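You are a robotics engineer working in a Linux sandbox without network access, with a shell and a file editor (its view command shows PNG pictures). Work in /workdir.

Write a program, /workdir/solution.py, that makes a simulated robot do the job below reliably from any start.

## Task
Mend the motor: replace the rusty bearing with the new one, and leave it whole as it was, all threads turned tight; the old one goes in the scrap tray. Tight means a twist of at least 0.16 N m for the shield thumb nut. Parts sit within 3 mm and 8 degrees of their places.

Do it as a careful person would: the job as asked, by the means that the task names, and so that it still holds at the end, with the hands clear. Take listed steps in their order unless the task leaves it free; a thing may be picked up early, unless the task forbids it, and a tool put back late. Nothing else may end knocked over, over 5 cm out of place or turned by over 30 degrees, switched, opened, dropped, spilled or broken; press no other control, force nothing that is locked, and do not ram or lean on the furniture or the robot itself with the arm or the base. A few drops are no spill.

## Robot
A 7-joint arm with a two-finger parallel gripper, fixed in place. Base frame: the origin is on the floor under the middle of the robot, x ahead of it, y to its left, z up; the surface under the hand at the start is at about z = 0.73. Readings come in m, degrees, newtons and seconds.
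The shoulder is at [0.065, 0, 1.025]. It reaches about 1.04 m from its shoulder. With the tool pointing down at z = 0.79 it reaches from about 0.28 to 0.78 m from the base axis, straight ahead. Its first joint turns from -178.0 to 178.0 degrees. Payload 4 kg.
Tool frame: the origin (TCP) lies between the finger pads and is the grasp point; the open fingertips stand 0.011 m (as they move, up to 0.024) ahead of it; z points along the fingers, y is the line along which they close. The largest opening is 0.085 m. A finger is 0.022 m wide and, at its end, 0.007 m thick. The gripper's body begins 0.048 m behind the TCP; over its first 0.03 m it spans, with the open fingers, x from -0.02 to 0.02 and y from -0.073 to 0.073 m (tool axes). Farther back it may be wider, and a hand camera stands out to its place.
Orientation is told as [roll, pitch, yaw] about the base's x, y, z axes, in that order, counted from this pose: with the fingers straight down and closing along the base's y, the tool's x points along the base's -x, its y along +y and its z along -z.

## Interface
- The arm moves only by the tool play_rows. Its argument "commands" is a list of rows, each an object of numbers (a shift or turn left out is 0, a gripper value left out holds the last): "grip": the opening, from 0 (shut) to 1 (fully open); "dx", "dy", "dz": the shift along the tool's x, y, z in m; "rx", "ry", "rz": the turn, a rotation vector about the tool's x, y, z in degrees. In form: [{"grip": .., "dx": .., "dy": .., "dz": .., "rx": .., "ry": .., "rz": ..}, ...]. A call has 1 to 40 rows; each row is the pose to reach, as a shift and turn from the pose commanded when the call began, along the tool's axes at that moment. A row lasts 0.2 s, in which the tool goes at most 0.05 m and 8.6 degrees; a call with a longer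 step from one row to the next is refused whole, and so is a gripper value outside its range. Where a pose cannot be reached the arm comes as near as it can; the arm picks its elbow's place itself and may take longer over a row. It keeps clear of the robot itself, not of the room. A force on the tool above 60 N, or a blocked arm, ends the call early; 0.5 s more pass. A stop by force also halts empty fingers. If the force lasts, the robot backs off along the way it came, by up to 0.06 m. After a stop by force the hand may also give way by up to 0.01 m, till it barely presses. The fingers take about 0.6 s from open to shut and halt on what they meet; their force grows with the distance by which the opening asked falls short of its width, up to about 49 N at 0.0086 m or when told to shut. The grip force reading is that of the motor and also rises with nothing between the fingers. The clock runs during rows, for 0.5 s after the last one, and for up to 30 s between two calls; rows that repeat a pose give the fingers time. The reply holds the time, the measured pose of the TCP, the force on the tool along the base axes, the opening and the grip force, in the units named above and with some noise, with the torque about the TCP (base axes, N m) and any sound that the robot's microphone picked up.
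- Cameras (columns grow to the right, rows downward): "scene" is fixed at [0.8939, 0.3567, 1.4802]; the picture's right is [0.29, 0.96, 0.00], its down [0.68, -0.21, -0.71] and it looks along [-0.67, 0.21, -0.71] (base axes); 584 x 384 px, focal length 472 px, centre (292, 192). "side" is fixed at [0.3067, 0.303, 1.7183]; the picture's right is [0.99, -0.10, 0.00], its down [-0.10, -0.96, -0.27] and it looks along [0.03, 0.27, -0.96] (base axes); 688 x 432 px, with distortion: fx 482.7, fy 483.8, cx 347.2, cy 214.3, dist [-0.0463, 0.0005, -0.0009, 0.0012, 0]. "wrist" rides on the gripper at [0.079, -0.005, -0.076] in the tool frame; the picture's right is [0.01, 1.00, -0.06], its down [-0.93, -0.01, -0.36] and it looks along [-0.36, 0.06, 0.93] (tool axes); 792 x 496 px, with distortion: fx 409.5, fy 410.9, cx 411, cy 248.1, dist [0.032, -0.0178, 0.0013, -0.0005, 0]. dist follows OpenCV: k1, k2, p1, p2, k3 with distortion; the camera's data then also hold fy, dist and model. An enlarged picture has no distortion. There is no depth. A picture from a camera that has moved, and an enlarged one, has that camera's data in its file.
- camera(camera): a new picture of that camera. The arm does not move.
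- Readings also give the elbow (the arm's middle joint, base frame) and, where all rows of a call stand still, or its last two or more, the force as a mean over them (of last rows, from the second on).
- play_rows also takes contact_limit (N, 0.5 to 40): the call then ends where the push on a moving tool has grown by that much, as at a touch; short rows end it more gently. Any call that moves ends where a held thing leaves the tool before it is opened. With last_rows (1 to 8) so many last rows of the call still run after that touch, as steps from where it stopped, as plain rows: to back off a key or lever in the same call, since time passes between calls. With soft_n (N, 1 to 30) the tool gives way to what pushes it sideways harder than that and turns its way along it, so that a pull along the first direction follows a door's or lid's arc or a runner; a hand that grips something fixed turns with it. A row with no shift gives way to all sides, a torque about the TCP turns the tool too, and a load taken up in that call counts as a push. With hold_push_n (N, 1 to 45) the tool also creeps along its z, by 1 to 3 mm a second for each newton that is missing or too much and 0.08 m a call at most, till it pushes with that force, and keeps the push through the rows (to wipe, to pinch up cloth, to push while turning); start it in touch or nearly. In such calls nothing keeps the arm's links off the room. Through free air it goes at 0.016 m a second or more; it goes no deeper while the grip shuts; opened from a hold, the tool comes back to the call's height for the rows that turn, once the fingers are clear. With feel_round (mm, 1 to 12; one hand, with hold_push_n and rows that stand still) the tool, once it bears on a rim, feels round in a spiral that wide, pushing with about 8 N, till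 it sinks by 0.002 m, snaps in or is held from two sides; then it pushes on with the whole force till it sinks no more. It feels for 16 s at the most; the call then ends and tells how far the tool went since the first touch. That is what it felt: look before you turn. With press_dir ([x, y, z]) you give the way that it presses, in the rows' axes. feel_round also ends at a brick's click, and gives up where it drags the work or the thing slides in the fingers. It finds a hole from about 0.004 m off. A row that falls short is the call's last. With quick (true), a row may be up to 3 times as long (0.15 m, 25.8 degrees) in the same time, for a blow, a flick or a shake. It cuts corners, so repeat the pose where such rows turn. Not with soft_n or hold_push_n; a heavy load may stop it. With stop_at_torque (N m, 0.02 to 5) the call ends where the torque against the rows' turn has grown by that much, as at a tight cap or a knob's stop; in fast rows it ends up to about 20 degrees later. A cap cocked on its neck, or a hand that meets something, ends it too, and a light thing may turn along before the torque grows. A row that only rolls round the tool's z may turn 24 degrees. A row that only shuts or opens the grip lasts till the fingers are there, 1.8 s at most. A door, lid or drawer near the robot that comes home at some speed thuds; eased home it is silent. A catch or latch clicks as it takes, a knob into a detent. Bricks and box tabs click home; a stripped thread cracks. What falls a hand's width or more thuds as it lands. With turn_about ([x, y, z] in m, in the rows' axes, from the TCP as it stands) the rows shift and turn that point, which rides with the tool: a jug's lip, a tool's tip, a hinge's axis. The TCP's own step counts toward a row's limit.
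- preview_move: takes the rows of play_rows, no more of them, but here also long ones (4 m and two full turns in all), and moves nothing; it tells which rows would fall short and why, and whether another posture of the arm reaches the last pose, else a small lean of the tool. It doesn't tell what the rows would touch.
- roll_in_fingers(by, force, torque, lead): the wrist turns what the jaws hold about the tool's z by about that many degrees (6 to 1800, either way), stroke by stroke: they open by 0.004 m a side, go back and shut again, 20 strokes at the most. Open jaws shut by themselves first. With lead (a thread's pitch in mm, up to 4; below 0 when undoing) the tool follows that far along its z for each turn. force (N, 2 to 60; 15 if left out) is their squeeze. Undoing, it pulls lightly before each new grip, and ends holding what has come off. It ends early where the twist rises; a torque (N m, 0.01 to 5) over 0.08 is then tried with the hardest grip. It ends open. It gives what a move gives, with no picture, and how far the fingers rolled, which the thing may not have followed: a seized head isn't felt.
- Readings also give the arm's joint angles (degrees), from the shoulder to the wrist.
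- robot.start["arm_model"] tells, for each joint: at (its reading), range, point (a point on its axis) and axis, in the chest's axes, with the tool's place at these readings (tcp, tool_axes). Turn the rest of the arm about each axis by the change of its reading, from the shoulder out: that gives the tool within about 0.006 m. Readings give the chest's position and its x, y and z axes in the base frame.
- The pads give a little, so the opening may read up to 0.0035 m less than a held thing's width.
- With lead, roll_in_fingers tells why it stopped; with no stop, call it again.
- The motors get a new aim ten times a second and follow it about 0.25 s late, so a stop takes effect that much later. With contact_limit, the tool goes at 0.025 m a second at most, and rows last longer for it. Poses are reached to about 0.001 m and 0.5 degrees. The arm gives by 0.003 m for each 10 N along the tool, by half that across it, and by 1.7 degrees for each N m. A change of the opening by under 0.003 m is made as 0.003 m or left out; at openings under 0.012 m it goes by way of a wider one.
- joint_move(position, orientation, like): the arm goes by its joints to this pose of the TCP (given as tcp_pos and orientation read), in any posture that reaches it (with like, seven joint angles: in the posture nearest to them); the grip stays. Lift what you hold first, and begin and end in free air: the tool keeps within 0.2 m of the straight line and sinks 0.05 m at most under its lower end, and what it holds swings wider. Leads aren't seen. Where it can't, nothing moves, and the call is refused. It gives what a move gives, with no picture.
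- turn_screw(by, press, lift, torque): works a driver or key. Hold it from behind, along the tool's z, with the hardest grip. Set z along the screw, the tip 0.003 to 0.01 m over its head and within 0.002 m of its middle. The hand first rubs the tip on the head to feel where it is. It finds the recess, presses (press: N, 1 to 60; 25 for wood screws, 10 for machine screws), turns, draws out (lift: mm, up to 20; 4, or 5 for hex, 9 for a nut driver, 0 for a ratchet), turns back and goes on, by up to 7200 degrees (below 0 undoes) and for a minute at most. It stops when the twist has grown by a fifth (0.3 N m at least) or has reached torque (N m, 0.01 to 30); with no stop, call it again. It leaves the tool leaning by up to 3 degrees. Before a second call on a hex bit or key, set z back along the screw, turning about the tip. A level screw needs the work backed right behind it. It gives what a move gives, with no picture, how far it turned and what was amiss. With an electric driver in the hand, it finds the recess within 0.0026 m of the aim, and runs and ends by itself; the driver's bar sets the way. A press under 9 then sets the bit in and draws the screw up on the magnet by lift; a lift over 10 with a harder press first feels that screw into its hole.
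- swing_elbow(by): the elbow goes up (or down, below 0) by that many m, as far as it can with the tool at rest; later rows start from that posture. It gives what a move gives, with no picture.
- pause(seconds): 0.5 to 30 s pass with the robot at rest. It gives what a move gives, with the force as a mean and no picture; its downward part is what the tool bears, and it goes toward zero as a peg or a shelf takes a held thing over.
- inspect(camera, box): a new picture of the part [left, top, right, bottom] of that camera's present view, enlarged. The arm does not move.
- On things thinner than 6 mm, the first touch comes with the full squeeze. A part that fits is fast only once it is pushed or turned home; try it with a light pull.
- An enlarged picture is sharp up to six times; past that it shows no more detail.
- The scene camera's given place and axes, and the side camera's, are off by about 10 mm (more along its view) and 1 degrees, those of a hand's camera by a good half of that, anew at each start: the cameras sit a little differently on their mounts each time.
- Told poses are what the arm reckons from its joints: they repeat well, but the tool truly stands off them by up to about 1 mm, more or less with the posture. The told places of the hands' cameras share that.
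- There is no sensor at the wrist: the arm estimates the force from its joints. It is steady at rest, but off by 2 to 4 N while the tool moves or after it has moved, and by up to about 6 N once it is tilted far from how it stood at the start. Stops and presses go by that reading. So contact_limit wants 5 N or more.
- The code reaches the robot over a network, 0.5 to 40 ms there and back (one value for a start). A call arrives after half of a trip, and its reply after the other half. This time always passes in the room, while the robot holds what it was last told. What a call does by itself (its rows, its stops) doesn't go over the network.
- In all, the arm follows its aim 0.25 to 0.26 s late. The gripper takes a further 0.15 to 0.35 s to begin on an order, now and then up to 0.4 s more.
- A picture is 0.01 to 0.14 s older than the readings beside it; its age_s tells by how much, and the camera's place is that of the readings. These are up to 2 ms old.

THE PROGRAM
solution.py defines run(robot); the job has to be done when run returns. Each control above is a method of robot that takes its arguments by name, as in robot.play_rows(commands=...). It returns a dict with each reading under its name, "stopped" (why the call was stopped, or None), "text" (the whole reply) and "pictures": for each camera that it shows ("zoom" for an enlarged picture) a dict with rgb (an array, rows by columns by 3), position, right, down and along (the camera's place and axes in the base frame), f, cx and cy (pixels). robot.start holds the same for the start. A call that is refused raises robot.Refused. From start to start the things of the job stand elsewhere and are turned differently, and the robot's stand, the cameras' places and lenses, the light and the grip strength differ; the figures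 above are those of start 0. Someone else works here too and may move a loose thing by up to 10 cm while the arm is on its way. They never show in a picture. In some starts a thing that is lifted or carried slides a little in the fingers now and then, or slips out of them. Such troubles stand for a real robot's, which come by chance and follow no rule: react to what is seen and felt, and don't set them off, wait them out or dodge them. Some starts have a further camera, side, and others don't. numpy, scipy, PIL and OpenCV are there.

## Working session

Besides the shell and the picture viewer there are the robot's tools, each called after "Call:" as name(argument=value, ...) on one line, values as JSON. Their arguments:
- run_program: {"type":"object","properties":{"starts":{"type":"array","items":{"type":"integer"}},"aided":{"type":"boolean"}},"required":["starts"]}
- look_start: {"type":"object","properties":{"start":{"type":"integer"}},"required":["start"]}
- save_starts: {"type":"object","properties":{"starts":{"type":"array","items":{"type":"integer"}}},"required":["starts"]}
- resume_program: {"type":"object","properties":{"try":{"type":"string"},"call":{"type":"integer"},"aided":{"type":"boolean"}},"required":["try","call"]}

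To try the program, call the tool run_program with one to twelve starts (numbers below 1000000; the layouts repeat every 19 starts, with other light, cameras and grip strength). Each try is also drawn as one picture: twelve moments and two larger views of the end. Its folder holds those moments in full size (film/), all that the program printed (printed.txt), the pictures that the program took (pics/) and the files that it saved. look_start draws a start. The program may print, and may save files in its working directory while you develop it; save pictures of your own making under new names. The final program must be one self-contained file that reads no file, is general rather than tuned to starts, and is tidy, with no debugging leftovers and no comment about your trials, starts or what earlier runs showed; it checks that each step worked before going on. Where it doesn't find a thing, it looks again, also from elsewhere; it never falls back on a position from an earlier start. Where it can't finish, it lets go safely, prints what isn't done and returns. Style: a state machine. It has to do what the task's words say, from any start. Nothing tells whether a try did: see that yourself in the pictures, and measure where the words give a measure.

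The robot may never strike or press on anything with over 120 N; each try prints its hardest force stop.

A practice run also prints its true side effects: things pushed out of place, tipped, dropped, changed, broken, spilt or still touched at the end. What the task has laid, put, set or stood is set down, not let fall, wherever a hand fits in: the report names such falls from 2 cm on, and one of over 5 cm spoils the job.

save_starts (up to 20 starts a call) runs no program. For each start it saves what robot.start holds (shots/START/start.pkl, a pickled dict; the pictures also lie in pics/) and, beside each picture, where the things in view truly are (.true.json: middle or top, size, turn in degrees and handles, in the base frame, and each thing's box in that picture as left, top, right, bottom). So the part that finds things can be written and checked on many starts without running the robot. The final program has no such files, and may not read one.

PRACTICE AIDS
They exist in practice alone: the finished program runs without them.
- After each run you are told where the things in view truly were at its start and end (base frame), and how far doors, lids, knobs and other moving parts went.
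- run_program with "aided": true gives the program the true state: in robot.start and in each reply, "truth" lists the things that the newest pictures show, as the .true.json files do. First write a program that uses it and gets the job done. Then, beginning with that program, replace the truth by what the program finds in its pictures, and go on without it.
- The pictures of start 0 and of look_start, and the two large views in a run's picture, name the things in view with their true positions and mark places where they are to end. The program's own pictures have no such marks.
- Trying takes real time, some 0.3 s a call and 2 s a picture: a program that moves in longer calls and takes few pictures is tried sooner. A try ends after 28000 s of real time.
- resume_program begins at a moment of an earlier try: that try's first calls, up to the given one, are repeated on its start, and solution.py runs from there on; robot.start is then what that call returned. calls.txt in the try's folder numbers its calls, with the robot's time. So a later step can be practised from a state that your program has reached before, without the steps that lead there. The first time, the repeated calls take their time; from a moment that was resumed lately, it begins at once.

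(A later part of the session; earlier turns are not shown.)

```bash
cd /workdir; sed -n 1,360p src/c_job.py
```

```text
# ---------------------------------------------------------------- the job

BENCH_Z = 0.74  # rough height of the work; the true one is measured
TRAY_RADIUS, TRAY_RIM, TRAY_FLOOR = 0.065, 0.021, 0.004
STROKE, PITCH = 120, 1 * MM  # a wider stroke would swing the knuckles into the shaft
TIGHTENING = 0.25  # N m
FIRM_GRIP = 60.0  # N; the pads slip on a nut well above that twist, and before its thread strips
TRIES = 5
WIDE = (SHIELD, FAN)  # in the hand, these hide the motor from the camera


class Place(Enum):
    MOTOR = auto()
    HAND = auto()
    BENCH = auto()
    TRAY = auto()


class State(Enum):
    FIND_MOTOR = auto()
    CALIBRATE = auto()
    SURVEY = auto()
    CHOOSE = auto()
    TAKE_OFF = auto()
    PARK = auto()
    DISCARD = auto()
    FETCH = auto()
    MOUNT = auto()
    SECURE = auto()
    INSPECT = auto()
    RECOVER = auto()
    GIVE_UP = auto()
    END = auto()


@dataclass(eq=False)
class Part:
    name: str
    shape: Shape
    x: float = 0.0            # where its seat lies along the motor's x, mm
    place: Place = Place.MOTOR
    secured: bool = True      # known to sit home and fast
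    twist: float = 0.0        # its heading on the motor, degrees
    pose: Pose = None         # where it was last known to be
    spot: np.ndarray = None   # where it waits on the bench


@dataclass
class Hold:
    """How a part sits in the hand, in tool axes, and how the camera saw it when it was gripped."""
    foot: np.ndarray
    axes: np.ndarray
    seen: tuple = None
    true: bool = True  # it has not slid far enough to want a new grip


class Repair:
    """Each state is the method of its name, and returns the next state."""

    def __init__(self, robot):
        self.robot, self.arm = robot, Arm(robot)
        self.old = Part("rusty bearing", BEARING)
        self.new = Part("new bearing", BEARING, place=Place.BENCH, secured=False)
        self.shield, self.fan, self.cap = Part("shield", SHIELD), Part("fan", FAN), Part("cap", CAP)
        self.nuts = [Part("first nut", NUT, -STUD_X), Part("second nut", NUT, STUD_X)]
        self.stack = [self.new, self.shield, *self.nuts, self.fan, self.cap]
        self.part = self.hold = self.motor = self.tray = self.cells = self.room = None

    def run(self):
        state, setbacks = State.FIND_MOTOR, Counter()
        while state is not State.END:
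            try:
                state = getattr(self, state.name.lower())()
            except (Setback, self.robot.Refused) as trouble:
                print(f"{state.name}, {self.part.name if self.part else 'motor'}: {trouble}")
                setbacks[state, self.part] += 1
                if state is State.GIVE_UP:
                    return
                state = State.RECOVER if setbacks[state, self.part] < TRIES else State.GIVE_UP

    # ------------------------------------------------------------ states

    def find_motor(self):
        """Looks down on one likely place after another till the wrist camera sees the fan."""
        self.arm.grip(FULL_OPENING)
        self.arm.rise(BENCH_Z + 0.29)
        roll = math.copysign(110, self.arm.joints[6])
        for place in self.likely_places():
            axes = hand_axes(place, azimuth(place) + roll, 0.22)
            self.arm.glide(place - 0.22 * axes[:, 2], axes)
            fan = recognise(self.arm.view(), FAN, Pose(place), 0.22,
                            sizes=np.geomspace(0.8, 1.25, 9), size=0.05)
            if fan:
                self.motor = Pose(at_height(fan.at, BENCH_Z), fan.yaw, fan.size)
                return State.CALIBRATE
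        raise Setback("it is not to be seen")

    def calibrate(self):
        """Solves the motor's pose and size and the camera's mount from views and one touch."""
        arm, motor, views = self.arm, self.motor, []
        crown = joined(self.seated(FAN), self.seated(CAP))
        side = math.copysign(1, wrap(heading_of(arm.axes) - azimuth(motor.at)))
        for height, roll, aside in ((0.26, 110, 0.08), (0.21, 110, -0.06), (0.21, 20, 0),
                                    (0.26, -70, 0.08), (0.22, -70, -0.07), (0.195, -70, 0)):
            heading = azimuth(motor.at) + side * roll
            at = at_height(motor.at, BENCH_Z + height) + spin(heading) @ [0, aside, 0]
            arm.glide(at, hand_axes(at, heading))
            view = arm.view()
            fan = recognise(view, FAN, replace(motor, at=motor.point([0, 0, FAN.seat])), 0.04,
                            sizes=np.geomspace(0.8, 1.25, 9), size=0.05)
            if not fan:
                raise Setback("it went out of sight")
            views.append((arm.close_up(view, joined(crown, PLATE), motor), fan))
        motor = triangulate(views, motor)
        views = [view for view, _ in views]
        motor = fit(views, crown, motor, 3 * MM, z=0.01, yaw=5, size=0.05, mount=True)
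        yaws = azimuth(motor.at) + np.arange(-105, 75, 0.5)
        yaw = max(yaws, key=lambda a: sum(v.support(PLATE, replace(motor, yaw=a)) for v in views))
        self.fan.twist = wrap(motor.yaw - yaw, FAN.period)
        edges = joined(moved(crown, yaw=self.fan.twist), PLATE)
        self.motor = fit(views, edges, replace(motor, yaw=yaw), 2 * MM,
                         z=0.01, yaw=2, size=0.02, mount=True)
        arm.grip(CAP.straddle * self.mm)
        self.hover(self.motor.at, BENCH_Z + 0.19 - self.floor)
        if not arm.feel(-0.075 * UP, 2 * MM):
            raise Setback("the cap is not where it was seen")
        top = arm.at[2] - fingertip(arm.width)
        arm.rise(BENCH_Z + 0.19)
        error = top - self.motor.point([0, 0, MOTOR_HEIGHT])[2]
        for view in views:
            view.correct(view.error + np.r_[error * UP @ views[-1].told_axes, 0, 0, 0])
        summit = fit(views, moved(edges, [0, 0, -MOTOR_HEIGHT]),
                     replace(self.motor, at=at_height(self.motor.at, top)), 2 * MM,
                     yaw=2, size=0.02, mount=True)
        self.motor = replace(summit, at=summit.point([0, 0, -MOTOR_HEIGHT]))
        if min(view.support(edges, self.motor) for view in views) < 0.4:
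            raise Setback("its pictures do not agree")
        arm.camera_error = views[0].error
        return State.CHOOSE

    def survey(self):
        """Sees where the loose things stand now, and finds bare bench for the parts still to come off."""
        arm, cell, bare = self.arm, 4 * MM, False
        arm.grip(FULL_OPENING)
        for x in (-200, 200):
            middle = self.motor.point([x, 0, 0])
            self.hover(middle, 0.26)
            view = arm.view()
            colours, valid, self.cells = view.from_above(self.motor.at, 0.5, cell)
            shares = tint(cv2.GaussianBlur(colours, (0, 0), 0.7))
            usual = np.median(shares[valid & (apart(self.cells, middle) < 0.16)], axis=0)
            bare = bare | valid & (np.linalg.norm(shares - usual, axis=-1) < 0.03)
            self.tray = find_tray(view, middle + TRAY_RIM * UP) or self.tray
            for part in (p for p in self.stack if p.place is Place.BENCH):
                place, radius = (part.pose.at, 0.12) if part.pose else (middle, 0.25)
                if apart(place, middle) < 0.25:
                    part.pose = self.spot_on_bench(view, part, place, radius) or part.pose
        if self.room is None:
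            bare |= apart(self.cells, self.motor.at) < MOTOR_RADIUS * self.mm
            labels, _ = ndimage.label(ndimage.median_filter(bare, 3))
            bare = labels == labels[len(bare) // 2, len(bare) // 2]
            self.room = cell * (ndimage.distance_transform_edt(bare) - ndimage.distance_transform_edt(~bare))
        if not self.tray:
            self.locate_tray()
        if not self.new.pose:
            self.locate(self.new)
        waiting = [p for p in (self.fan, self.shield, self.cap, *self.nuts) if p.place is Place.MOTOR]
        for part in waiting:
            part.spot = None
        for part in waiting:
            part.spot = self.free_spot(part)
        return State.TAKE_OFF

    def choose(self):
        """Strips the motor from the top till the old bearing is scrapped, then builds it up."""
        if self.old.place is not Place.TRAY:
            self.part = next((p for p in reversed(self.stack) if p.place is Place.MOTOR), self.old)
            if self.part is not self.old:
                return State.SURVEY
            return State.TAKE_OFF if self.part.place is Place.MOTOR else State.FETCH
        self.part = next((p for p in self.stack if not p.secured), None)
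        if not self.part:
            return State.INSPECT
        return State.SECURE if self.part.place is Place.MOTOR else State.FETCH

    def take_off(self):
        part, shape = self.part, self.part.shape
        self.arm.grip(self.opening(shape))
        self.locate_motor()
        part.pose = self.seat(part)
        if not part.secured:
            part.pose = replace(part.pose, at=part.pose.at + self.feel_for(part) * UP)
            self.arm.shift(5 * MM * UP)
            self.arm.grip(self.opening(shape))
        part.secured = False
        if shape is NUT:
            self.unscrew(part)
        else:
            self.grasp(part, self.motor.yaw)
            free = self.motor.point([0, 0, SHAFT_TOP + 1])[2] + self.hold.foot[2]
            if not self.slide(free):
                raise Setback("it does not come off")
        part.place = Place.HAND
        self.arm.rise(self.clear_height())
        self.check_grip()
        return State.DISCARD if part is self.old else State.PARK

    def park(self):
        part = self.part
        if part.spot is None:
            part.spot = self.free_spot(part)
        if not self.set_down(Pose(part.spot, self.motor.yaw + part.twist, self.motor.size), self.motor.yaw):
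            self.room = np.minimum(self.room, apart(self.cells, part.spot) - 0.03)
            part.spot = None
            raise Setback("it does not come to stand")
        self.arm.rise(self.floor + 0.1)
        if not self.spot_on_bench(self.arm.view(), part, part.pose.at, 0.02):
            raise Setback("it does not stand where it was put")
        return State.CHOOSE

    def discard(self):
        self.locate_tray()
        bearing = azimuth(self.tray.at)
        if not self.set_down(Pose(at_height(self.tray.at, self.floor + TRAY_FLOOR), 0, self.motor.size),
                             bearing + wrap(self.tray.yaw + 90 - bearing, 180)):
            raise Setback("it does not come to lie in the tray")
        self.check_scrapped()
        return State.CHOOSE

    def fetch(self):
        part = self.part
        self.arm.grip(self.opening(part.shape))
        if part.shape in WIDE:
            self.locate_motor()
        self.grasp(part, self.locate(part))
        part.place = Place.HAND
        self.arm.rise(self.clear_height())
        self.check_grip()
        return State.DISCARD if part is self.old else State.MOUNT

    def mount(self):
        """Lowers the part over its shaft or stud, trying round about where it catches."""
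        arm, part, shape = self.arm, self.part, self.part.shape
        if shape not in WIDE:
            self.locate_motor()
        seat = self.seat(part)
        pin = STUD_TOP if shape is NUT else SHAFT_TOP
        rest = {NUT: 68, BEARING: 121, CAP: 117}.get(shape, shape.seat)
        slack = 1.8 * MM if shape is BEARING else 3 * MM
        heading = self.motor.yaw + (STROKE / 2 if shape is NUT else 0)
        goal = replace(seat, at=self.motor.point([part.x, 0, rest]))
        at = self.bring_over(goal, heading, (pin - rest) * self.mm + 0.015)
        if not self.hold.true:
            raise Setback("it has slid in the fingers")
        for offset in self.offsets():
            if offset.any():
                arm.shift(2 * MM * UP)
                arm.shift(at_height(at + offset, arm.aim[2]) - arm.aim)
            high = arm.touch_down(at[2])
            self.check_grip()
            if high < slack:
                break
        if high >= slack or high < -5 * MM and shape is not BEARING:
            raise Setback("it does not go on")
        if shape is BEARING:
            self.slide(at[2] + (shape.seat - rest) * self.mm + MM)
        arm.grip(self.opening(shape))
        part.place, self.hold = Place.MOTOR, None
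        return State.SECURE

    def secure(self):
        """Screws or presses the part home, and proves that by the height of its top."""
        part, shape = self.part, self.part.shape
        if shape is NUT:
            self.screw_on(part)
        high = self.feel_for(part)
        if shape in (BEARING, CAP):
            high -= self.press(high, 30, 48)
        elif shape is not NUT and high > MM:
            high -= self.press(high, 5, 12)
        self.arm.rise(self.clear_height())
        if abs(high) > 1.5 * MM:
            raise Setback("it does not sit home")
        part.secured = True
        return State.CHOOSE

    def inspect(self):
        self.arm.grip(FULL_OPENING)
        self.check_scrapped()
        self.locate_motor()
        self.hover(self.motor.at, 0.25)
        print("The motor is mended.")
        return State.END

    def recover(self):
        """Gets the hand clear. A part still held is set down; a lost one is looked for."""
        if not self.arm.camera_error.any():
            return State.FIND_MOTOR
        arm, part = self.arm, self.part or self.old
        arm.relax()
        if part.place is Place.HAND and self.hold and self.is_gripped():
            arm.rise(self.clear_height())
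            return State.DISCARD if part is self.old else State.PARK
        self.hold = None
        arm.grip(self.opening(part.shape))
        arm.rise(self.clear_height())
        if part.place is Place.HAND:
            part.pose = replace(part.pose, at=at_height(arm.at, self.floor))
            part.place = Place.MOTOR if apart(arm.at, self.seat(part).at) < 0.01 else Place.BENCH
        return State.CHOOSE

    def give_up(self):
        undone = [f"the {p.name} is not in place" for p in self.stack if not p.secured]
        if self.old.place is not Place.TRAY:
            undone.append("the rusty bearing is not in the tray")
        print("Not done:", "; ".join(undone) or "the last check")
        return State.END

    # ------------------------------------------------------------ the model of the bench

    @property
    def mm(self):
        """A millimetre of the shapes, in m."""
        return MM * self.motor.size

    @property
    def floor(self):
        return self.motor.at[2]

    @staticmethod
    def seated(shape, twist=0.0):
        return moved(joined(shape.face, shape.detail), [0, 0, shape.seat], twist)

    def seat(self, part):
        return Pose(self.motor.point([part.x, 0, part.shape.seat]),
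                    self.motor.yaw + part.twist, self.motor.size)

    def opening(self, shape):
        return shape.waist * self.mm + 0.012

    def motor_shape(self):
        """How the motor looks from above with the parts that are on it now."""
        top = self.seated(CAP) if self.cap.place is Place.MOTOR else SHAFT
        for part in (self.fan, self.shield):
            if part.place is Place.MOTOR:
                return replace(part.shape, face=moved(part.shape.face, [0, 0, part.shape.seat], part.twist),
                               detail=joined(PLATE, top, moved(part.shape.detail, [0, 0, part.shape.seat])))
        return replace(SHIELD, face=HOUSING, detail=joined(PLATE, top, STUDS))

    def obstacles(self, but):
        """Everything on the bench, or due to stand there, but one part: (foot, radius, height)."""
        things = [(self.motor.at, FAN.radius * self.mm, MOTOR_HEIGHT * self.mm)]
        things += [(self.motor.point([x, y, 0]), 40 * self.mm, 5 * self.mm)
                   for x in (-52, 52) for y in (-34, 34)]
        if self.tray:
            things.append((self.tray.at, TRAY_RADIUS, TRAY_RIM))
        for part in (*self.stack, self.old):
            at = part.pose.at if part.place is Place.BENCH and part.pose else part.spot
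```

```bash
cd /workdir; sed -n 361,760p src/c_job.py
```

```text
            if part is not but and at is not None:
                things.append((at, part.shape.radius * self.mm, part.shape.height * self.mm))
        return things

    def hand_room(self, part, at, heading):
        """The least gap between other things and the hand as it grips the part there."""
        half = self.opening(part.shape) / 2
        pieces = [(0, half + 0.005, 0.0, 0.012), (0, half + 0.02, 0.03, 0.016),
                  (0, 0.055, 0.055, 0.02), (0.079, 0.025, 0.07, 0.025)]
        gaps = [apart(at + spin(heading) @ [x, side * y, 0], foot) - radius - girth
                for x, y, z, girth in pieces for side in (-1, 1)
                for foot, radius, height in self.obstacles(part)
                if part.shape.tips * self.mm + z < height + 0.008]
        return np.min(gaps, axis=0)

    def free_spot(self, part):
        """The bare place nearest to motor and robot that has room for the part and the hand."""
        radius = part.shape.radius * self.mm
        gaps = [apart(self.cells, foot) - r - radius for foot, r, _ in self.obstacles(part)]
        gaps += [self.room - max(radius / 2, 0.02), self.hand_room(part, self.cells, self.motor.yaw)]
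        cost = (apart(self.cells, self.motor.at) + 0.5 * apart(self.cells, SHOULDER)
                - 50 * np.minimum(np.min(gaps, axis=0), 0.018))
        cost[~in_reach(self.cells + 0.14 * UP) | (apart(self.cells, SHOULDER) < 0.33)] = np.inf
        return self.cells[np.unravel_index(cost.argmin(), cost.shape)]

    def heading_for(self, part):
        """The heading at which a part on the bench is gripped best."""
        pose, shape = part.pose, part.shape
        usual = pose.yaw - part.twist if shape.period else self.motor.yaw
        usual = self.motor.yaw + wrap(usual - self.motor.yaw, shape.period or 360)

        def merit(heading):
            room = self.hand_room(part, pose.at, heading)
            across = hand_axes(pose.at + 0.06 * UP, heading)[:, 1]
            if pose.at[2] < self.floor - 5 * MM:
                for side in (-1, 1):
                    finger = pose.at + side * across * (self.opening(shape) / 2 + 0.005)
                    room = min(room, -self.room.flat[apart(self.cells, finger).argmin()] - 0.012)
            return min(room, 0.015) - 0.05 * abs(across[2]) - 1e-5 * abs(wrap(heading - usual))

        headings = usual + np.arange(-180, 180, 10)
        return max(headings[np.abs(wrap(headings - azimuth(pose.at))) < 165], key=merit)

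    # ------------------------------------------------------------ looking

    def likely_places(self):
        """Where the fixed cameras show a fan or are aimed, then places all round the robot."""
        level = BENCH_Z + FAN.seat * MM
        views = [View(self.robot.camera(camera=name)["pictures"][name])
                 for name in ("side", "scene") if name in self.robot.start["pictures"]]
        aims = [Pose(view.onto_level(view.at + view.axes[:, 2], level)) for view in views]
        fans = [recognise(view, FAN, aim, 0.4, sizes=(0.94, 1, 1.06), size=0.05)
                for view, aim in zip(views, aims)]
        places = [at_height(pose.at, level) for pose in fans + aims if pose]
        places += [at_height(SHOULDER, level) + spin(azimuth(self.arm.at) + side) @ [0.5, 0, 0]
                   for side in (0, 30, -30, 60, -60)]
        return [place for place in places if 0.3 < apart(place, SHOULDER) < 0.75]

    def lookouts(self, last):
        """Places to look for a thing: where it was last, round that, then round the motor."""
        places = [] if last is None else [at_height(last.at, self.floor)]
        places += [places[0] + spin(a) @ [0.09, 0, 0] for a in range(0, 360, 90) if last]
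        places += [self.motor.point([x, y, 0]) for x, y in
                   ((260, -90), (260, 90), (0, 110), (-260, 90), (-260, -90), (0, -110))]
        for index, place in enumerate(places):
            if 0.3 < apart(place, SHOULDER) < 0.88:
                self.hover(place, 0.28 if index else 0.22)
                yield self.arm.view(), place

    def locate_motor(self):
        shape = self.motor_shape()
        edges = joined(shape.face, shape.detail)
        for heading in (0, 0, 60, -60):
            self.hover(self.motor.at, turned=heading)
            view = self.arm.view()
            pose = recognise(view, shape, self.motor, 0.12)
            if pose:
                pose = fit([self.arm.close_up(view, edges, pose)], edges, pose, 1.5 * MM, yaw=3)
                shifted, self.motor = apart(pose.at, self.motor.at), pose
                if shifted < 0.01:
                    return
        raise Setback("the motor is not to be seen")

    def locate_tray(self):
        for view, place in self.lookouts(self.tray):
            tray = find_tray(view, place + TRAY_RIM * UP)
            if tray:
                self.tray = tray
                return view
        raise Setback("the tray is not to be seen")

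    def check_scrapped(self):
        view = self.locate_tray()
        guess = Pose(at_height(self.tray.at, self.floor + TRAY_FLOOR), 0, self.motor.size)
        if not recognise(view, BEARING, guess, 0.04, z=0.01):
            raise Setback("the old bearing does not show in the tray")
        self.old.place = Place.TRAY

    def spot_on_bench(self, view, part, place, radius):
        others = [p for p in (*self.stack, self.old)
                  if p is not part and p.pose and p.place in (Place.BENCH, Place.TRAY)]
        taken = [(p.pose.at, p.shape.radius * self.mm) for p in others] + [(self.motor.at, 0.06)]
        guess = Pose(at_height(place, self.floor), part.pose.yaw if part.pose else 0, self.motor.size)
        return recognise(view, part.shape, guess, radius, taken, z=0.005)

    def locate(self, part):
        """Finds a part on the bench and stops close above it; gives the heading to grip it at."""
        shape = part.shape
        edges = joined(shape.face, shape.detail)
        for view, place in self.lookouts(part.pose):
            pose = self.spot_on_bench(view, part, place, 0.16)
            if not pose:
                continue
            part.pose = pose
            heading = self.heading_for(part)
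            near = pose.point([0, 0, shape.height]) + 0.055 * UP
            self.hover(at_height(near, self.floor), turned=heading - self.motor.yaw)
            self.arm.glide(near, hand_axes(near, heading))
            view = self.arm.view()
            pose = recognise(view, shape, pose, 0.02, z=0.01)
            if pose:
                views = [self.arm.close_up(view, edges, pose)]
                yaw = 3 * bool(shape.period)
                pose = fit(views, edges, pose, MM, z=0.01, yaw=yaw)
                if abs(pose.at[2] - self.floor) < 4 * MM:
                    top = pose.point([0, 0, shape.height])
                    foot = views[0].onto_level(top, top[2] + self.floor - pose.at[2])
                    pose = fit(views, edges, replace(pose, at=at_height(foot, self.floor)), MM, yaw=yaw)
                part.pose = pose
                return heading
        raise Setback("it is not to be seen")

    def held_pose(self):
        axes = self.arm.axes @ self.hold.axes
        tilt = np.cross(UP, axes[:, 2])
        level = turn(-tilt) @ axes
        return Pose(self.arm.at + self.arm.axes @ self.hold.foot,
                    math.degrees(math.atan2(level[1, 0], level[0, 0])), self.motor.size, tuple(tilt[:2]))

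    def measure_hold(self):
        """Compares the held part with how it looked before, and follows any slide in the fingers."""
        arm, hold, shape = self.arm, self.hold, self.part.shape
        edges = joined(shape.face, shape.detail)
        pose = self.held_pose()
        view = arm.close_up(arm.view(), edges, pose)
        pose = fit([view], edges, pose, 2.5 * MM, xy=0.003, z=0.003, yaw=3 * bool(shape.period), tilt=0.1)
        seen = self.last_seen = ((pose.at - arm.at) @ arm.axes, arm.axes.T @ pose.axes())
        if view.support(edges, pose) < 0.5:
            hold.true = False
            return False
        hold.seen = hold.seen or seen
        shift, tipped = seen[0] - hold.seen[0], seen[1] @ hold.seen[1].T
        slide = max(np.linalg.norm(shift), 0.04 * Rotation.from_matrix(tipped).magnitude())
        if slide > MM:
            self.hold = Hold(hold.foot + shift, tipped @ hold.axes, seen, hold.true and slide < 4 * MM)
        return slide > MM

    # ------------------------------------------------------------ handling

    def clear_height(self):
        """The TCP's height at which fingers and load pass over the motor."""
        hanging = max(0.024, self.hold.foot[2] if self.hold else 0)
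        return self.floor + MOTOR_HEIGHT * self.mm + 0.025 + hanging

    def travel(self, at, axes):
        """Goes to a pose over everything that stands on the bench."""
        arm, clear = self.arm, self.clear_height()
        if apart(arm.aim, at) > 0.02:
            arm.rise(clear)
            if at[2] < clear - MM:
                over = at_height(at, clear)
                arm.glide(over, axes if in_reach(over, axes[:, 2]) else hand_axes(over, heading_of(axes)))
        arm.glide(at, axes)

    def hover(self, place, height=0.0, turned=0.0):
        """Points the hand at a place on the bench from at least that height."""
        height = max(height, self.clear_height() - self.floor)
        axes = hand_axes(place, self.motor.yaw + turned, 1.05 * height)
        self.travel(place + axes[:, 2] * height / axes[2, 2], axes)

    def grasp(self, part, heading):
        arm, shape = self.arm, part.shape
        tips = part.pose.point([0, 0, shape.tips])
        axes = hand_axes(tips + 0.07 * UP, heading)
        at = tips - axes[:, 2] * fingertip(shape.waist * self.mm) + 0.011 * abs(axes[2, 0]) * UP
        arm.glide(at_height(at, arm.aim[2]), axes)
        if arm.feel(at - arm.aim) and arm.at[2] > at[2] + 2 * MM:
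            raise Setback("the fingers met something on their way down")
        arm.grip(0)
        foot = (part.pose.at - arm.at) @ arm.axes
        self.hold = Hold(foot * [1, 0, 1], axes.T @ part.pose.axes())
        self.check_grip()
        self.measure_hold()

    def is_gripped(self):
        return -4 * MM < self.arm.width - self.part.shape.waist * self.mm < 3 * MM

    def check_grip(self):
        if not self.is_gripped():
            raise Setback("it is not in the fingers")

    def hand_for(self, pose, heading):
        """The tool's pose that puts the held part at the pose; a round part leaves the heading free."""
        axes = pose.axes() @ self.hold.axes.T
        if not self.part.shape.period:
            axes = spin(heading - heading_of(axes)) @ axes
        top = pose.at - axes @ self.hold.foot + 0.03 * UP
        if not in_reach(top, axes[:, 2]):
            axes = hand_axes(top, heading_of(axes))
        return pose.at - axes @ self.hold.foot, axes

    def bring_over(self, pose, heading, gap):
        """Carries the held part to gap above the pose; gives the TCP's place for the pose itself."""
        for _ in range(3):
            at, axes = self.hand_for(pose, heading)
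            self.travel(at + gap * UP, axes)
            self.check_grip()
            if not self.measure_hold():
                break
        return at

    def set_down(self, pose, heading):
        """Lowers the held part till it stands, and lets go; False if it meets something else."""
        high = self.arm.touch_down(self.bring_over(pose, heading, 0.06)[2])
        self.check_grip()
        if not -0.014 < high < (0.007 if self.hold.true else 0.015):
            return False
        self.part.pose, self.part.place, self.hold = pose, Place.BENCH, None
        self.arm.grip(self.opening(self.part.shape))
        return True

    def slide(self, z):
        """Works the gripped part along the shaft till the TCP is at z; False if it sticks.

        A tight part is twisted to and fro on the way, which takes most of the friction away.
        """
        arm, stalls = self.arm, 0
        way = math.copysign(1, z - arm.at[2])
        while way * (z - arm.at[2]) > 0 and stalls < 5:
            before = arm.at[2]
            lead = way * (8 + 2 * stalls) * MM + before - arm.aim[2]
            if self.part.shape in (BEARING, CAP):
                arm.twirl([(lead * (i + 1) / 8, 20 * n, None) for i, n in enumerate((1, 2, 1, 0, -1, -2, -1, 0))])
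            else:
                arm.shift(lead * UP, 5 * MM)
            self.check_grip()
            stalls = stalls + 1 if way * (arm.at[2] - before) < MM else 0
        if abs(arm.at[2] - arm.aim[2]) > 2 * MM:
            arm.relax()
        return stalls < 5

    def press(self, depth, least, most):
        """Presses down with least newtons, or up to most till it has sunk by depth; tells how far it sank."""
        arm, idle, start = self.arm, self.arm.force, self.arm.at[2]
        load = np.zeros(3)
        for _ in range(40):
            if load[2] > (least if start - arm.at[2] > depth - 0.4 * MM else most):
                break
            arm.shift(np.r_[0.1 * MM * load[:2], -3.5 * MM], 2 * MM)
            load = arm.force - idle
        arm.relax()
        return start - arm.at[2]

    def feel_for(self, part):
        """How far a part on the motor stands above its seat; if it is not there, it counts as lost."""
        high = self.touch_top(part)
        if high < -3 * MM:
            part.place, part.pose = Place.BENCH, replace(self.seat(part), at=at_height(self.arm.at, self.floor))
            raise Setback("it is not on the motor")
        return high

    def touch_top(self, part):
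        """Sets the fingertips on a mounted part; tells how far its top is above where it belongs."""
        arm, shape = self.arm, part.shape
        width = shape.straddle * self.mm
        at = self.seat(part).point([0, 0, shape.height]) + fingertip(width) * UP
        above = max(arm.aim[2] + (shape.height - shape.tips) * self.mm, at[2]) + 0.008
        arm.rise(above)
        arm.grip(width)
        self.travel(at_height(at, above), hand_axes(at, self.motor.yaw))
        return arm.touch_down(at[2])

    @staticmethod
    def offsets():
        yield np.zeros(3)
        for radius, count in ((0.8 * MM, 6), (1.7 * MM, 10)):
            for index in range(count):
                yield spin(360 * index / count) @ [radius, 0, 0]

    # ------------------------------------------------------------ the nuts

    def strokes(self, count, way, squeeze):
        """Turns the nut between the open fingers, stroke by stroke: way is 1 for on, -1 for off."""
        opened = NUT.waist * self.mm + 0.008
        parts = np.linspace(0, 1, 6)
        there = [(-way * PITCH * STROKE / 360 * f, way * STROKE * f) for f in parts]
        stroke = [(*step, squeeze) for step in there] + [(*step, opened) for step in there[::-1]]
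        for done in range(0, count, 3):
            self.arm.twirl(stroke * min(3, count - done))

    def reach_for_nut(self, nut, tips, heading):
        arm = self.arm
        at = self.motor.point([nut.x, 0, tips]) + fingertip(NUT.waist * self.mm) * UP
        arm.rise(at[2] + 0.025)
        arm.grip(self.opening(NUT))
        self.travel(at + 0.025 * UP, hand_axes(at, heading))
        if arm.feel(at - arm.aim):
            raise Setback("the fingers met something on their way down")

    def unscrew(self, nut):
        arm, light = self.arm, NUT.waist * self.mm - 5 * MM
        self.reach_for_nut(nut, 71, self.motor.yaw - STROKE / 2)
        for count in (18, 2, 2, 6, 12):
            self.strokes(2, -1, 0)
            self.strokes(count, -1, light)
            arm.grip(0)
            arm.twirl([(PITCH * f / 3, -STROKE * f, None) for f in np.linspace(0.2, 1, 5)])
            self.check_grip()
            start = arm.at[2]
            arm.shift(3 * MM * UP, MM)
            if arm.at[2] - start > 1.8 * MM:
                self.hold = Hold((3.2 * self.mm + fingertip(arm.width)) * UP, arm.aim_axes.T)
                self.measure_hold()
                return arm.shift(0.012 * UP, 4 * MM)
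            arm.shift(-(3 * MM + PITCH / 3) * UP)
            arm.grip(self.opening(NUT))
            arm.twirl([(0, STROKE * f, None) for f in np.linspace(0.2, 1, 5)])
        raise Setback("it does not come off")

    def screw_on(self, nut):
        """Runs the nut down with a light grip, which slips at the seat, then tightens it."""
        light, high = NUT.waist * self.mm - 5 * MM, 7 * self.mm
        for _ in range(4):
            self.reach_for_nut(nut, 71, self.motor.yaw + STROKE / 2)
            self.strokes(math.ceil(high / PITCH * 360 / STROKE) + 1, 1, light)
            high = self.touch_top(nut)
            if high < 0.8 * MM:
                break
        else:
            raise Setback("it does not run down its thread")
        self.reach_for_nut(nut, 69, self.motor.yaw + STROKE / 2)
        self.strokes(2, 1, max(0, NUT.waist * self.mm - 8.6 * MM * FIRM_GRIP / self.arm.strength))
        stopped = self.arm.read(self.robot.roll_in_fingers(by=450, force=20, torque=TIGHTENING, lead=PITCH / MM))
        self.arm.lose_aim()
        if "torque asked" not in stopped:
            raise Setback("it does not come tight")


def run(robot):
    Repair(robot).run()
```

```bash
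cd /workdir; cat src/a_vision.py
```

```text
"""Replaces the rusty bearing of a fan motor with the new one.

The job is a state machine (class Repair). Parts are found by fitting their outlines to the
wrist camera's pictures; heights and seats are confirmed by touch.
"""
import math
from collections import Counter
from contextlib import suppress
from dataclasses import dataclass, replace
from enum import Enum, auto

import cv2
import numpy as np
from scipy import fft, ndimage, optimize
from scipy.spatial.transform import Rotation

MM = 0.001
UP = np.array([0.0, 0.0, 1.0])


# ---------------------------------------------------------------- geometry

def spin(degrees):
    """Rotation matrix about z."""
    return Rotation.from_euler("z", degrees, degrees=True).as_matrix()


def turn(vector):
    """Rotation matrix of a rotation vector in radians."""
    return Rotation.from_rotvec(vector).as_matrix()


def wrap(degrees, period=360.0):
    return (degrees + period / 2) % period - period / 2


def apart(a, b):
    """Level distance between points."""
    return np.linalg.norm((a - b)[..., :2], axis=-1)


def at_height(point, z):
    return np.array([point[0], point[1], z])


@dataclass(frozen=True, eq=False)
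class Pose:
    """The middle of a thing's foot, its heading (degrees), scale and tilt (radians)."""
    at: np.ndarray
    yaw: float = 0.0
    size: float = 1.0
    tilt: tuple = (0.0, 0.0)

    def axes(self):
        return turn([*self.tilt, 0]) @ spin(self.yaw)

    def point(self, local_mm):
        return self.at + np.asarray(local_mm) * MM * self.size @ self.axes().T


# ---------------------------------------------------------------- outlines
# An outline is an array of edge samples, each a point (mm) and a tangent.

def ring(radius, z, x=0.0, start=0.0, end=360.0):
    """A level circle or arc."""
    count = int(np.clip(radius * 4, 24, 72) * (end - start) / 360)
    a = np.radians(np.linspace(start, end, count, endpoint=False))
    c, s = np.cos(a), np.sin(a)
    return np.c_[x + radius * c, radius * s, z + 0 * a, -s, c, 0 * a]


def chain(*corners, gap=4.0):
    """Straight lines through the corners."""
    samples = []
    for a, b in zip(np.array(corners[:-1], float), np.array(corners[1:], float)):
        length = np.linalg.norm(b - a)
        count = max(1, round(length / gap))
        samples += [np.r_[a + (b - a) * (i + 0.5) / count, (b - a) / length] for i in range(count)]
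    return np.array(samples)


def joined(*outlines):
    return np.vstack(outlines)


def moved(edges, shift=(0, 0, 0), yaw=0.0):
    r = spin(yaw)
    return np.c_[edges[:, :3] @ r.T + shift, edges[:, 3:] @ r.T]


def repeated(edges, times, first=0.0):
    """Copies spread evenly round the z axis."""
    return joined(*(moved(edges, yaw=first + 360 * i / times) for i in range(times)))


@dataclass(frozen=True, eq=False)
class Shape:
    """A kind of part at scale 1, in mm from the middle of its foot."""
    face: np.ndarray    # the nearly level outline that it is searched by
    detail: np.ndarray  # further edges, for the exact fit
    period: float       # turn after which it looks the same; 0 if round
    radius: float
    height: float
    seat: float         # height of its foot on the motor
    waist: float        # diameter where it is gripped
    tips: float         # height of the fingertips in that grip
    straddle: float     # opening at which the fingertips stand on its top


NOTHING = np.zeros((0, 6))
BLADE = chain((16.6, -11.2, 13.2), (31, -22.9, 13.3), (52.9, -43.9, 13.1), (62.7, -40.9, 15.1),
              (72.1, -33.1, 16.6), (78, -20, 18.8), (80.4, 0, 21.8), (78.1, 19.3, 24.5),
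              (72.3, 33, 26.6), (62.9, 41, 28.4), (53, 44, 29.9), (31.5, 23.6, 29.9),
              (16.5, 11.3, 29.8))
SLOT = chain((28, 1.9, 5.1), (41.9, 1.9, 5.1), (41.9, -1.9, 5.1), (28, -1.9, 5.1), (28, 1.9, 5.1))
EAR = joined(ring(10.35, 5.1, 60, -110, 110), chain((46, 9, 5.1), (54, 9, 5.1), gap=2),
             chain((46, -9, 5.1), (54, -9, 5.1), gap=2))

CAP = Shape(ring(10, 15), NOTHING,
            period=0, radius=11, height=15, seat=115, waist=22, tips=3, straddle=6)
FAN = Shape(repeated(BLADE, 3, 90), ring(18.5, 44),
            period=120, radius=81, height=44, seat=70, waist=38, tips=32.5, straddle=20)
NUT = Shape(joined(ring(10, 16), ring(3.25, 16)), NOTHING,
            period=0, radius=11, height=16, seat=61, waist=22, tips=4, straddle=9)
SHIELD = Shape(joined(ring(47.1, 5.1), repeated(SLOT, 12, 15), repeated(EAR, 2)),
               joined(ring(21.4, 20), ring(9.5, 20)),
               period=180, radius=71, height=20, seat=56, waist=43, tips=7.5, straddle=23)
BEARING = Shape(joined(*(ring(r, 10) for r in (15.5, 12.95, 8.45, 5.9))), NOTHING,
                period=0, radius=16, height=10, seat=60, waist=32, tips=1.2, straddle=19.3)

MOTOR_HEIGHT, MOTOR_RADIUS, SHAFT_TOP, STUD_TOP, STUD_X = 130, 95, 124, 75, 60
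PLATE = repeated(chain((79.9, -61.75, 5), (79.9, 61.75, 5), (-79.9, 61.75, 5), gap=6), 2)
HOUSING = joined(ring(47, 56), ring(43.2, 56), repeated(ring(6.1, 56, STUD_X), 2))
STUDS = repeated(ring(2.1, STUD_TOP, STUD_X), 2)
SHAFT = ring(4.5, SHAFT_TOP)


# ---------------------------------------------------------------- vision

MOUNT_ERROR = np.array([0.006, 0.006, 0.015, 0.01, 0.01, 0.01])  # likely size, m and radians


def sample(image, pixels):
    grid = np.clip(pixels, -1e4, 1e4).astype(np.float32)
    return cv2.remap(image, grid, None, cv2.INTER_LINEAR, borderMode=cv2.BORDER_REPLICATE)


def slopes(image):
    return [cv2.Sobel(image, cv2.CV_32F, *way, scale=0.125) for way in ((1, 0), (0, 1))]


def tint(colours):
    """The shares of red, green and blue, which shade leaves alone."""
    return (colours + 3) / (colours + 3).sum(-1, keepdims=True)


class View:
    """One picture with its camera's place, corrected by the error of the camera's mount."""

    def __init__(self, picture, error=np.zeros(6)):
        self.rgb = np.asarray(picture["rgb"], np.float32)
        self.size = np.array(self.rgb.shape[1::-1])
        self.focal = np.array([picture["f"], picture.get("fy", picture["f"])])
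        self.centre = np.array([picture["cx"], picture["cy"]]) - 0.5
        self.dist = picture.get("dist", np.zeros(5))
        self.told_at = np.array(picture["position"], float)
        told = np.array([picture[k] for k in ("right", "down", "along")], float).T
        self.told_axes = Rotation.from_matrix(told).as_matrix()
        self.slopes = slopes(cv2.GaussianBlur(self.rgb, (0, 0), 1.0))
        self.correct(error)

    def correct(self, error):
        self.error = error
        self.at = self.told_at + self.told_axes @ error[:3]
        self.axes = self.told_axes @ turn(error[3:])

    def project(self, points):
        local = (points - self.at) @ self.axes
        depth = np.maximum(local[..., 2], 1e-3)
        x, y = local[..., 0] / depth, local[..., 1] / depth
        k1, k2, p1, p2, k3 = self.dist
        r2 = np.minimum(x * x + y * y, 2.5)
        gain = 1 + r2 * (k1 + r2 * (k2 + r2 * k3))
        bent = np.stack([x * gain + 2 * p1 * x * y + p2 * (r2 + 2 * x * x),
                         y * gain + p1 * (r2 + 2 * y * y) + 2 * p2 * x * y], -1)
        return bent * self.focal + self.centre

    def pixels_per_m(self, point):
        return self.focal[0] / max((point - self.at) @ self.axes[:, 2], 0.02)

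    def inside(self, pixels):
        return np.all((pixels > 2) & (pixels < self.size - 3), -1)

    def onto_level(self, points, z):
        """Where the lines of sight through the points meet the height z."""
        rays = points - self.at
        return self.at + rays * (z - self.at[2]) / rays[..., 2:]

    def from_above(self, middle, half, cell):
        """The picture laid onto the level plane through middle: colours, validity, places."""
        steps = np.arange(-round(half / cell), round(half / cell) + 1) * cell
        x, y = np.meshgrid(steps, steps)
        places = np.stack([x, y, 0 * x], -1) + middle
        pixels = self.project(places)
        blur = max(0.5, 0.4 * cell * self.pixels_per_m(middle))
        return sample(cv2.GaussianBlur(self.rgb, (0, 0), blur), pixels), self.inside(pixels), places

    def contrast(self, pixels, normals):
        """Strength of edges that run square to the normals, at pixels of shape (n, m, 2)."""
        gx, gy = (sample(g, pixels) for g in self.slopes)
        nx, ny = normals[:, None, :1], normals[:, None, 1:]
        across = ((gx * nx + gy * ny) ** 2).sum(-1)
        along = ((gy * nx - gx * ny) ** 2).sum(-1)
        return np.sqrt(across) * (across > 6 * along) * self.inside(pixels)

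    def snap(self, edges, pose, reach):
        """The samples with an edge of the picture within reach: points, that edge, its normal."""
        pixels = self.project(pose.point(edges[:, :3]))
        along = self.project(pose.point(edges[:, :3] + 0.1 * edges[:, 3:])) - pixels
        along /= np.linalg.norm(along, axis=1, keepdims=True) + 1e-12
        normals = np.c_[-along[:, 1], along[:, 0]]
        span = max(2.0, reach * self.pixels_per_m(pose.point(edges[:, :3].mean(0))))
        shifts = np.linspace(-span, span, 2 * math.ceil(span * 1.5) + 1)
        profile = self.contrast(pixels[:, None] + shifts[None, :, None] * normals[:, None], normals)
        left, mid, right = profile[:, :-2], profile[:, 1:-1], profile[:, 2:]
        peaks = mid * ((mid >= left) & (mid > right) & (left > 0) & (right > 0) & (mid > 2.5))
        best = (np.sqrt(peaks) * np.exp(-(shifts[1:-1] / span) ** 2)).argmax(1)
        rows = np.arange(len(best))
        a, b, c = left[rows, best], mid[rows, best], right[rows, best]
        shift = shifts[best + 1] + (shifts[1] - shifts[0]) * (a - c) / (2 * (a - 2 * b + c) - 1e-9)
        found = peaks[rows, best] > 0
        return edges[found, :3], (pixels + shift[:, None] * normals)[found], normals[found]

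    def support(self, edges, pose):
        """The share of an outline that the picture shows at this pose."""
        return len(self.snap(edges, pose, 0.5 * MM)[0]) / len(edges)


def search(view, face, guess, radius, period, sizes, taken):
    """The likeliest poses of a level outline within radius of the guess, best first."""
    span = np.linalg.norm(face[:, :2], axis=1).max() * MM * guess.size
    cell = max(span / 35, 0.8 * MM)
    middle = guess.point([0, 0, face[:, 2].mean()])
    colours, valid, places = view.from_above(middle, radius + span * max(sizes), cell)
    gx, gy = slopes(colours)
    field = ((gx + 1j * gy) ** 2).sum(-1)
    field = ndimage.gaussian_filter(field / (np.abs(field) + 60) * valid, 0.8)
    shape = [fft.next_fast_len(len(field))] * 2
    spectrum = fft.fft2(field, shape)
    yaws = guess.yaw + (np.arange(-period / 2, period / 2, 4.0) if period else np.zeros(1))
    trials = [(yaw, size) for yaw in yaws for size in sizes]
    best, which = np.full(field.shape, -1.0), np.zeros(field.shape, int)
    for index, (yaw, size) in enumerate(trials):
        edges = moved(face, [0, 0, -face[:, 2].mean()], yaw) * MM * guess.size * size
        flat = view.onto_level(middle + edges[:, :3], middle[2])
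        along = (view.onto_level(middle + edges[:, :3] + edges[:, 3:], middle[2]) - flat) @ [1, 1j, 0]
        cells = np.round((flat - middle) / cell).astype(int)
        stamp = np.zeros(shape, np.complex64)
        np.add.at(stamp, (cells[:, 1], cells[:, 0]), -(along / np.abs(along)) ** 2)
        score = fft.ifft2(spectrum * fft.fft2(stamp).conj()).real[:len(field), :len(field)]
        which[score > best] = index
        best = np.maximum(best, score)
    best[apart(places, middle) > radius] = -1
    for at, r in taken:
        best[apart(places, at) < r] = -1
    poses = []
    for _ in range(6):
        peak = np.unravel_index(best.argmax(), best.shape)
        yaw, size = trials[which[peak]]
        foot = places[peak] - (middle - guess.at) * size
        poses.append(Pose(foot, yaw, guess.size * size))
        best[apart(places, places[peak]) < 0.4 * span] = -1
    return poses


def fit(views, edges, pose, reach, xy=0.01, z=0.0, yaw=0.0, size=0.0, tilt=0.0, mount=False):
    """Moves a pose till its outline lies on the pictures' edges, looking first within reach.

    The named values say how far each quantity may plausibly change. With mount, the error of
    the camera's mount is solved too, and left in the views.
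    """
    spread = np.r_[xy, xy, z, yaw, size, tilt, tilt, MOUNT_ERROR * mount]
    free, error = np.flatnonzero(spread), views[0].error
    scales = [view.pixels_per_m(pose.point(edges[:, :3].mean(0))) for view in views]

    def apply(values):
        d = np.zeros(len(spread))
        d[free] = values * spread[free]
        for view in views if mount else ():
            view.correct(error + d[7:])
        return Pose(pose.at + d[:3], pose.yaw + d[3], pose.size + d[4], tuple(pose.tilt + d[5:7]))

    def misfit(values, pairs):
        trial = apply(values)
        return np.concatenate([((view.project(trial.point(points)) - pixels) * normals).sum(1) / k
                               for view, k, (points, pixels, normals) in zip(views, scales, pairs)])

    values, unit = np.zeros(len(free)), np.eye(len(free))
    for within in np.geomspace(reach, 0.6 * MM, 8):
        pairs = [view.snap(edges, apply(values), within) for view in views]
        for _ in range(3):
            gaps = misfit(values, pairs)
            rates = np.array([(misfit(values + 1e-3 * e, pairs) - gaps) / 1e-3 for e in unit])
            weighted = rates / (4 * ((within / 4) ** 2 + gaps ** 2))
            values = values - np.linalg.solve(weighted @ rates.T + unit, weighted @ gaps + values)
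    return apply(values)


def recognise(view, shape, guess, radius, taken=(), sizes=(1.0,), **freedom):
    """The pose of a part within radius of the guess, or None; taken lists circles to pass over."""
    def refined(pose):
        return fit([view], shape.face, pose, 3 * MM, yaw=5 * bool(shape.period), **freedom)

    def merit(pose):
        hidden = any(apart(pose.at, at) < r for at, r in taken)
        return 0 if hidden else view.support(shape.face, pose)

    best = refined(guess)
    if merit(best) < 0.75:
        poses = search(view, shape.face, guess, radius, shape.period, sizes, taken)
        best = max(best, *map(refined, poses), key=merit)
    return best if merit(best) > 0.5 else None


def find_tray(view, middle):
    """The pose of the red tray whose rim lies level with middle, x along its long side, or None."""
    cell = 1.5 * MM
    colours, valid, places = view.from_above(middle, 0.25, cell)
    shares = tint(colours)
    red = (shares[..., 0] > 0.43) & (shares[..., 1] - shares[..., 2] < 0.1) & valid
    red = ndimage.binary_opening(ndimage.binary_fill_holes(ndimage.binary_closing(red)), iterations=8)
    border = ~ndimage.binary_erosion(valid, iterations=2)
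    labels, count = ndimage.label(red)
    trays = []
    for blob in (labels == label for label in range(1, count + 1)):
        centre, sides, yaw = cv2.minAreaRect(places[blob][:, :2].astype(np.float32))
        solid = blob.sum() * cell ** 2 > 0.88 * sides[0] * sides[1] and not border[blob].any()
        if solid and 0.055 < min(sides) < 0.105 and 0.075 < max(sides) < 0.14:
            trays.append(Pose(np.array([*centre, middle[2]]), yaw + 90 * (sides[1] > sides[0])))
    return min(trays, key=lambda tray: apart(tray.at, middle), default=None)


def triangulate(sightings, motor):
    """A first motor pose and camera mount from (view, pose of the fan in it) pairs."""
    points = FAN.face[:, :3]
    pixels = [view.project(replace(fan, yaw=motor.yaw + wrap(fan.yaw - motor.yaw, FAN.period)).point(points))
              for view, fan in sightings]
    spread = np.r_[0.02, 0.02, 0.01, 5, 0.1, MOUNT_ERROR]

    def apply(values):
        d = values * spread
        for view, _ in sightings:
            view.correct(d[5:])
        return Pose(motor.at + d[:3], motor.yaw + d[3], 1 + d[4])

    def misfit(values):
        places = apply(values).point(points + [0, 0, FAN.seat])
        gaps = [view.project(places) - seen for (view, _), seen in zip(sightings, pixels)]
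        return np.r_[np.ravel(gaps) / 20, values]

    return apply(optimize.least_squares(misfit, np.zeros(len(spread))).x)
```

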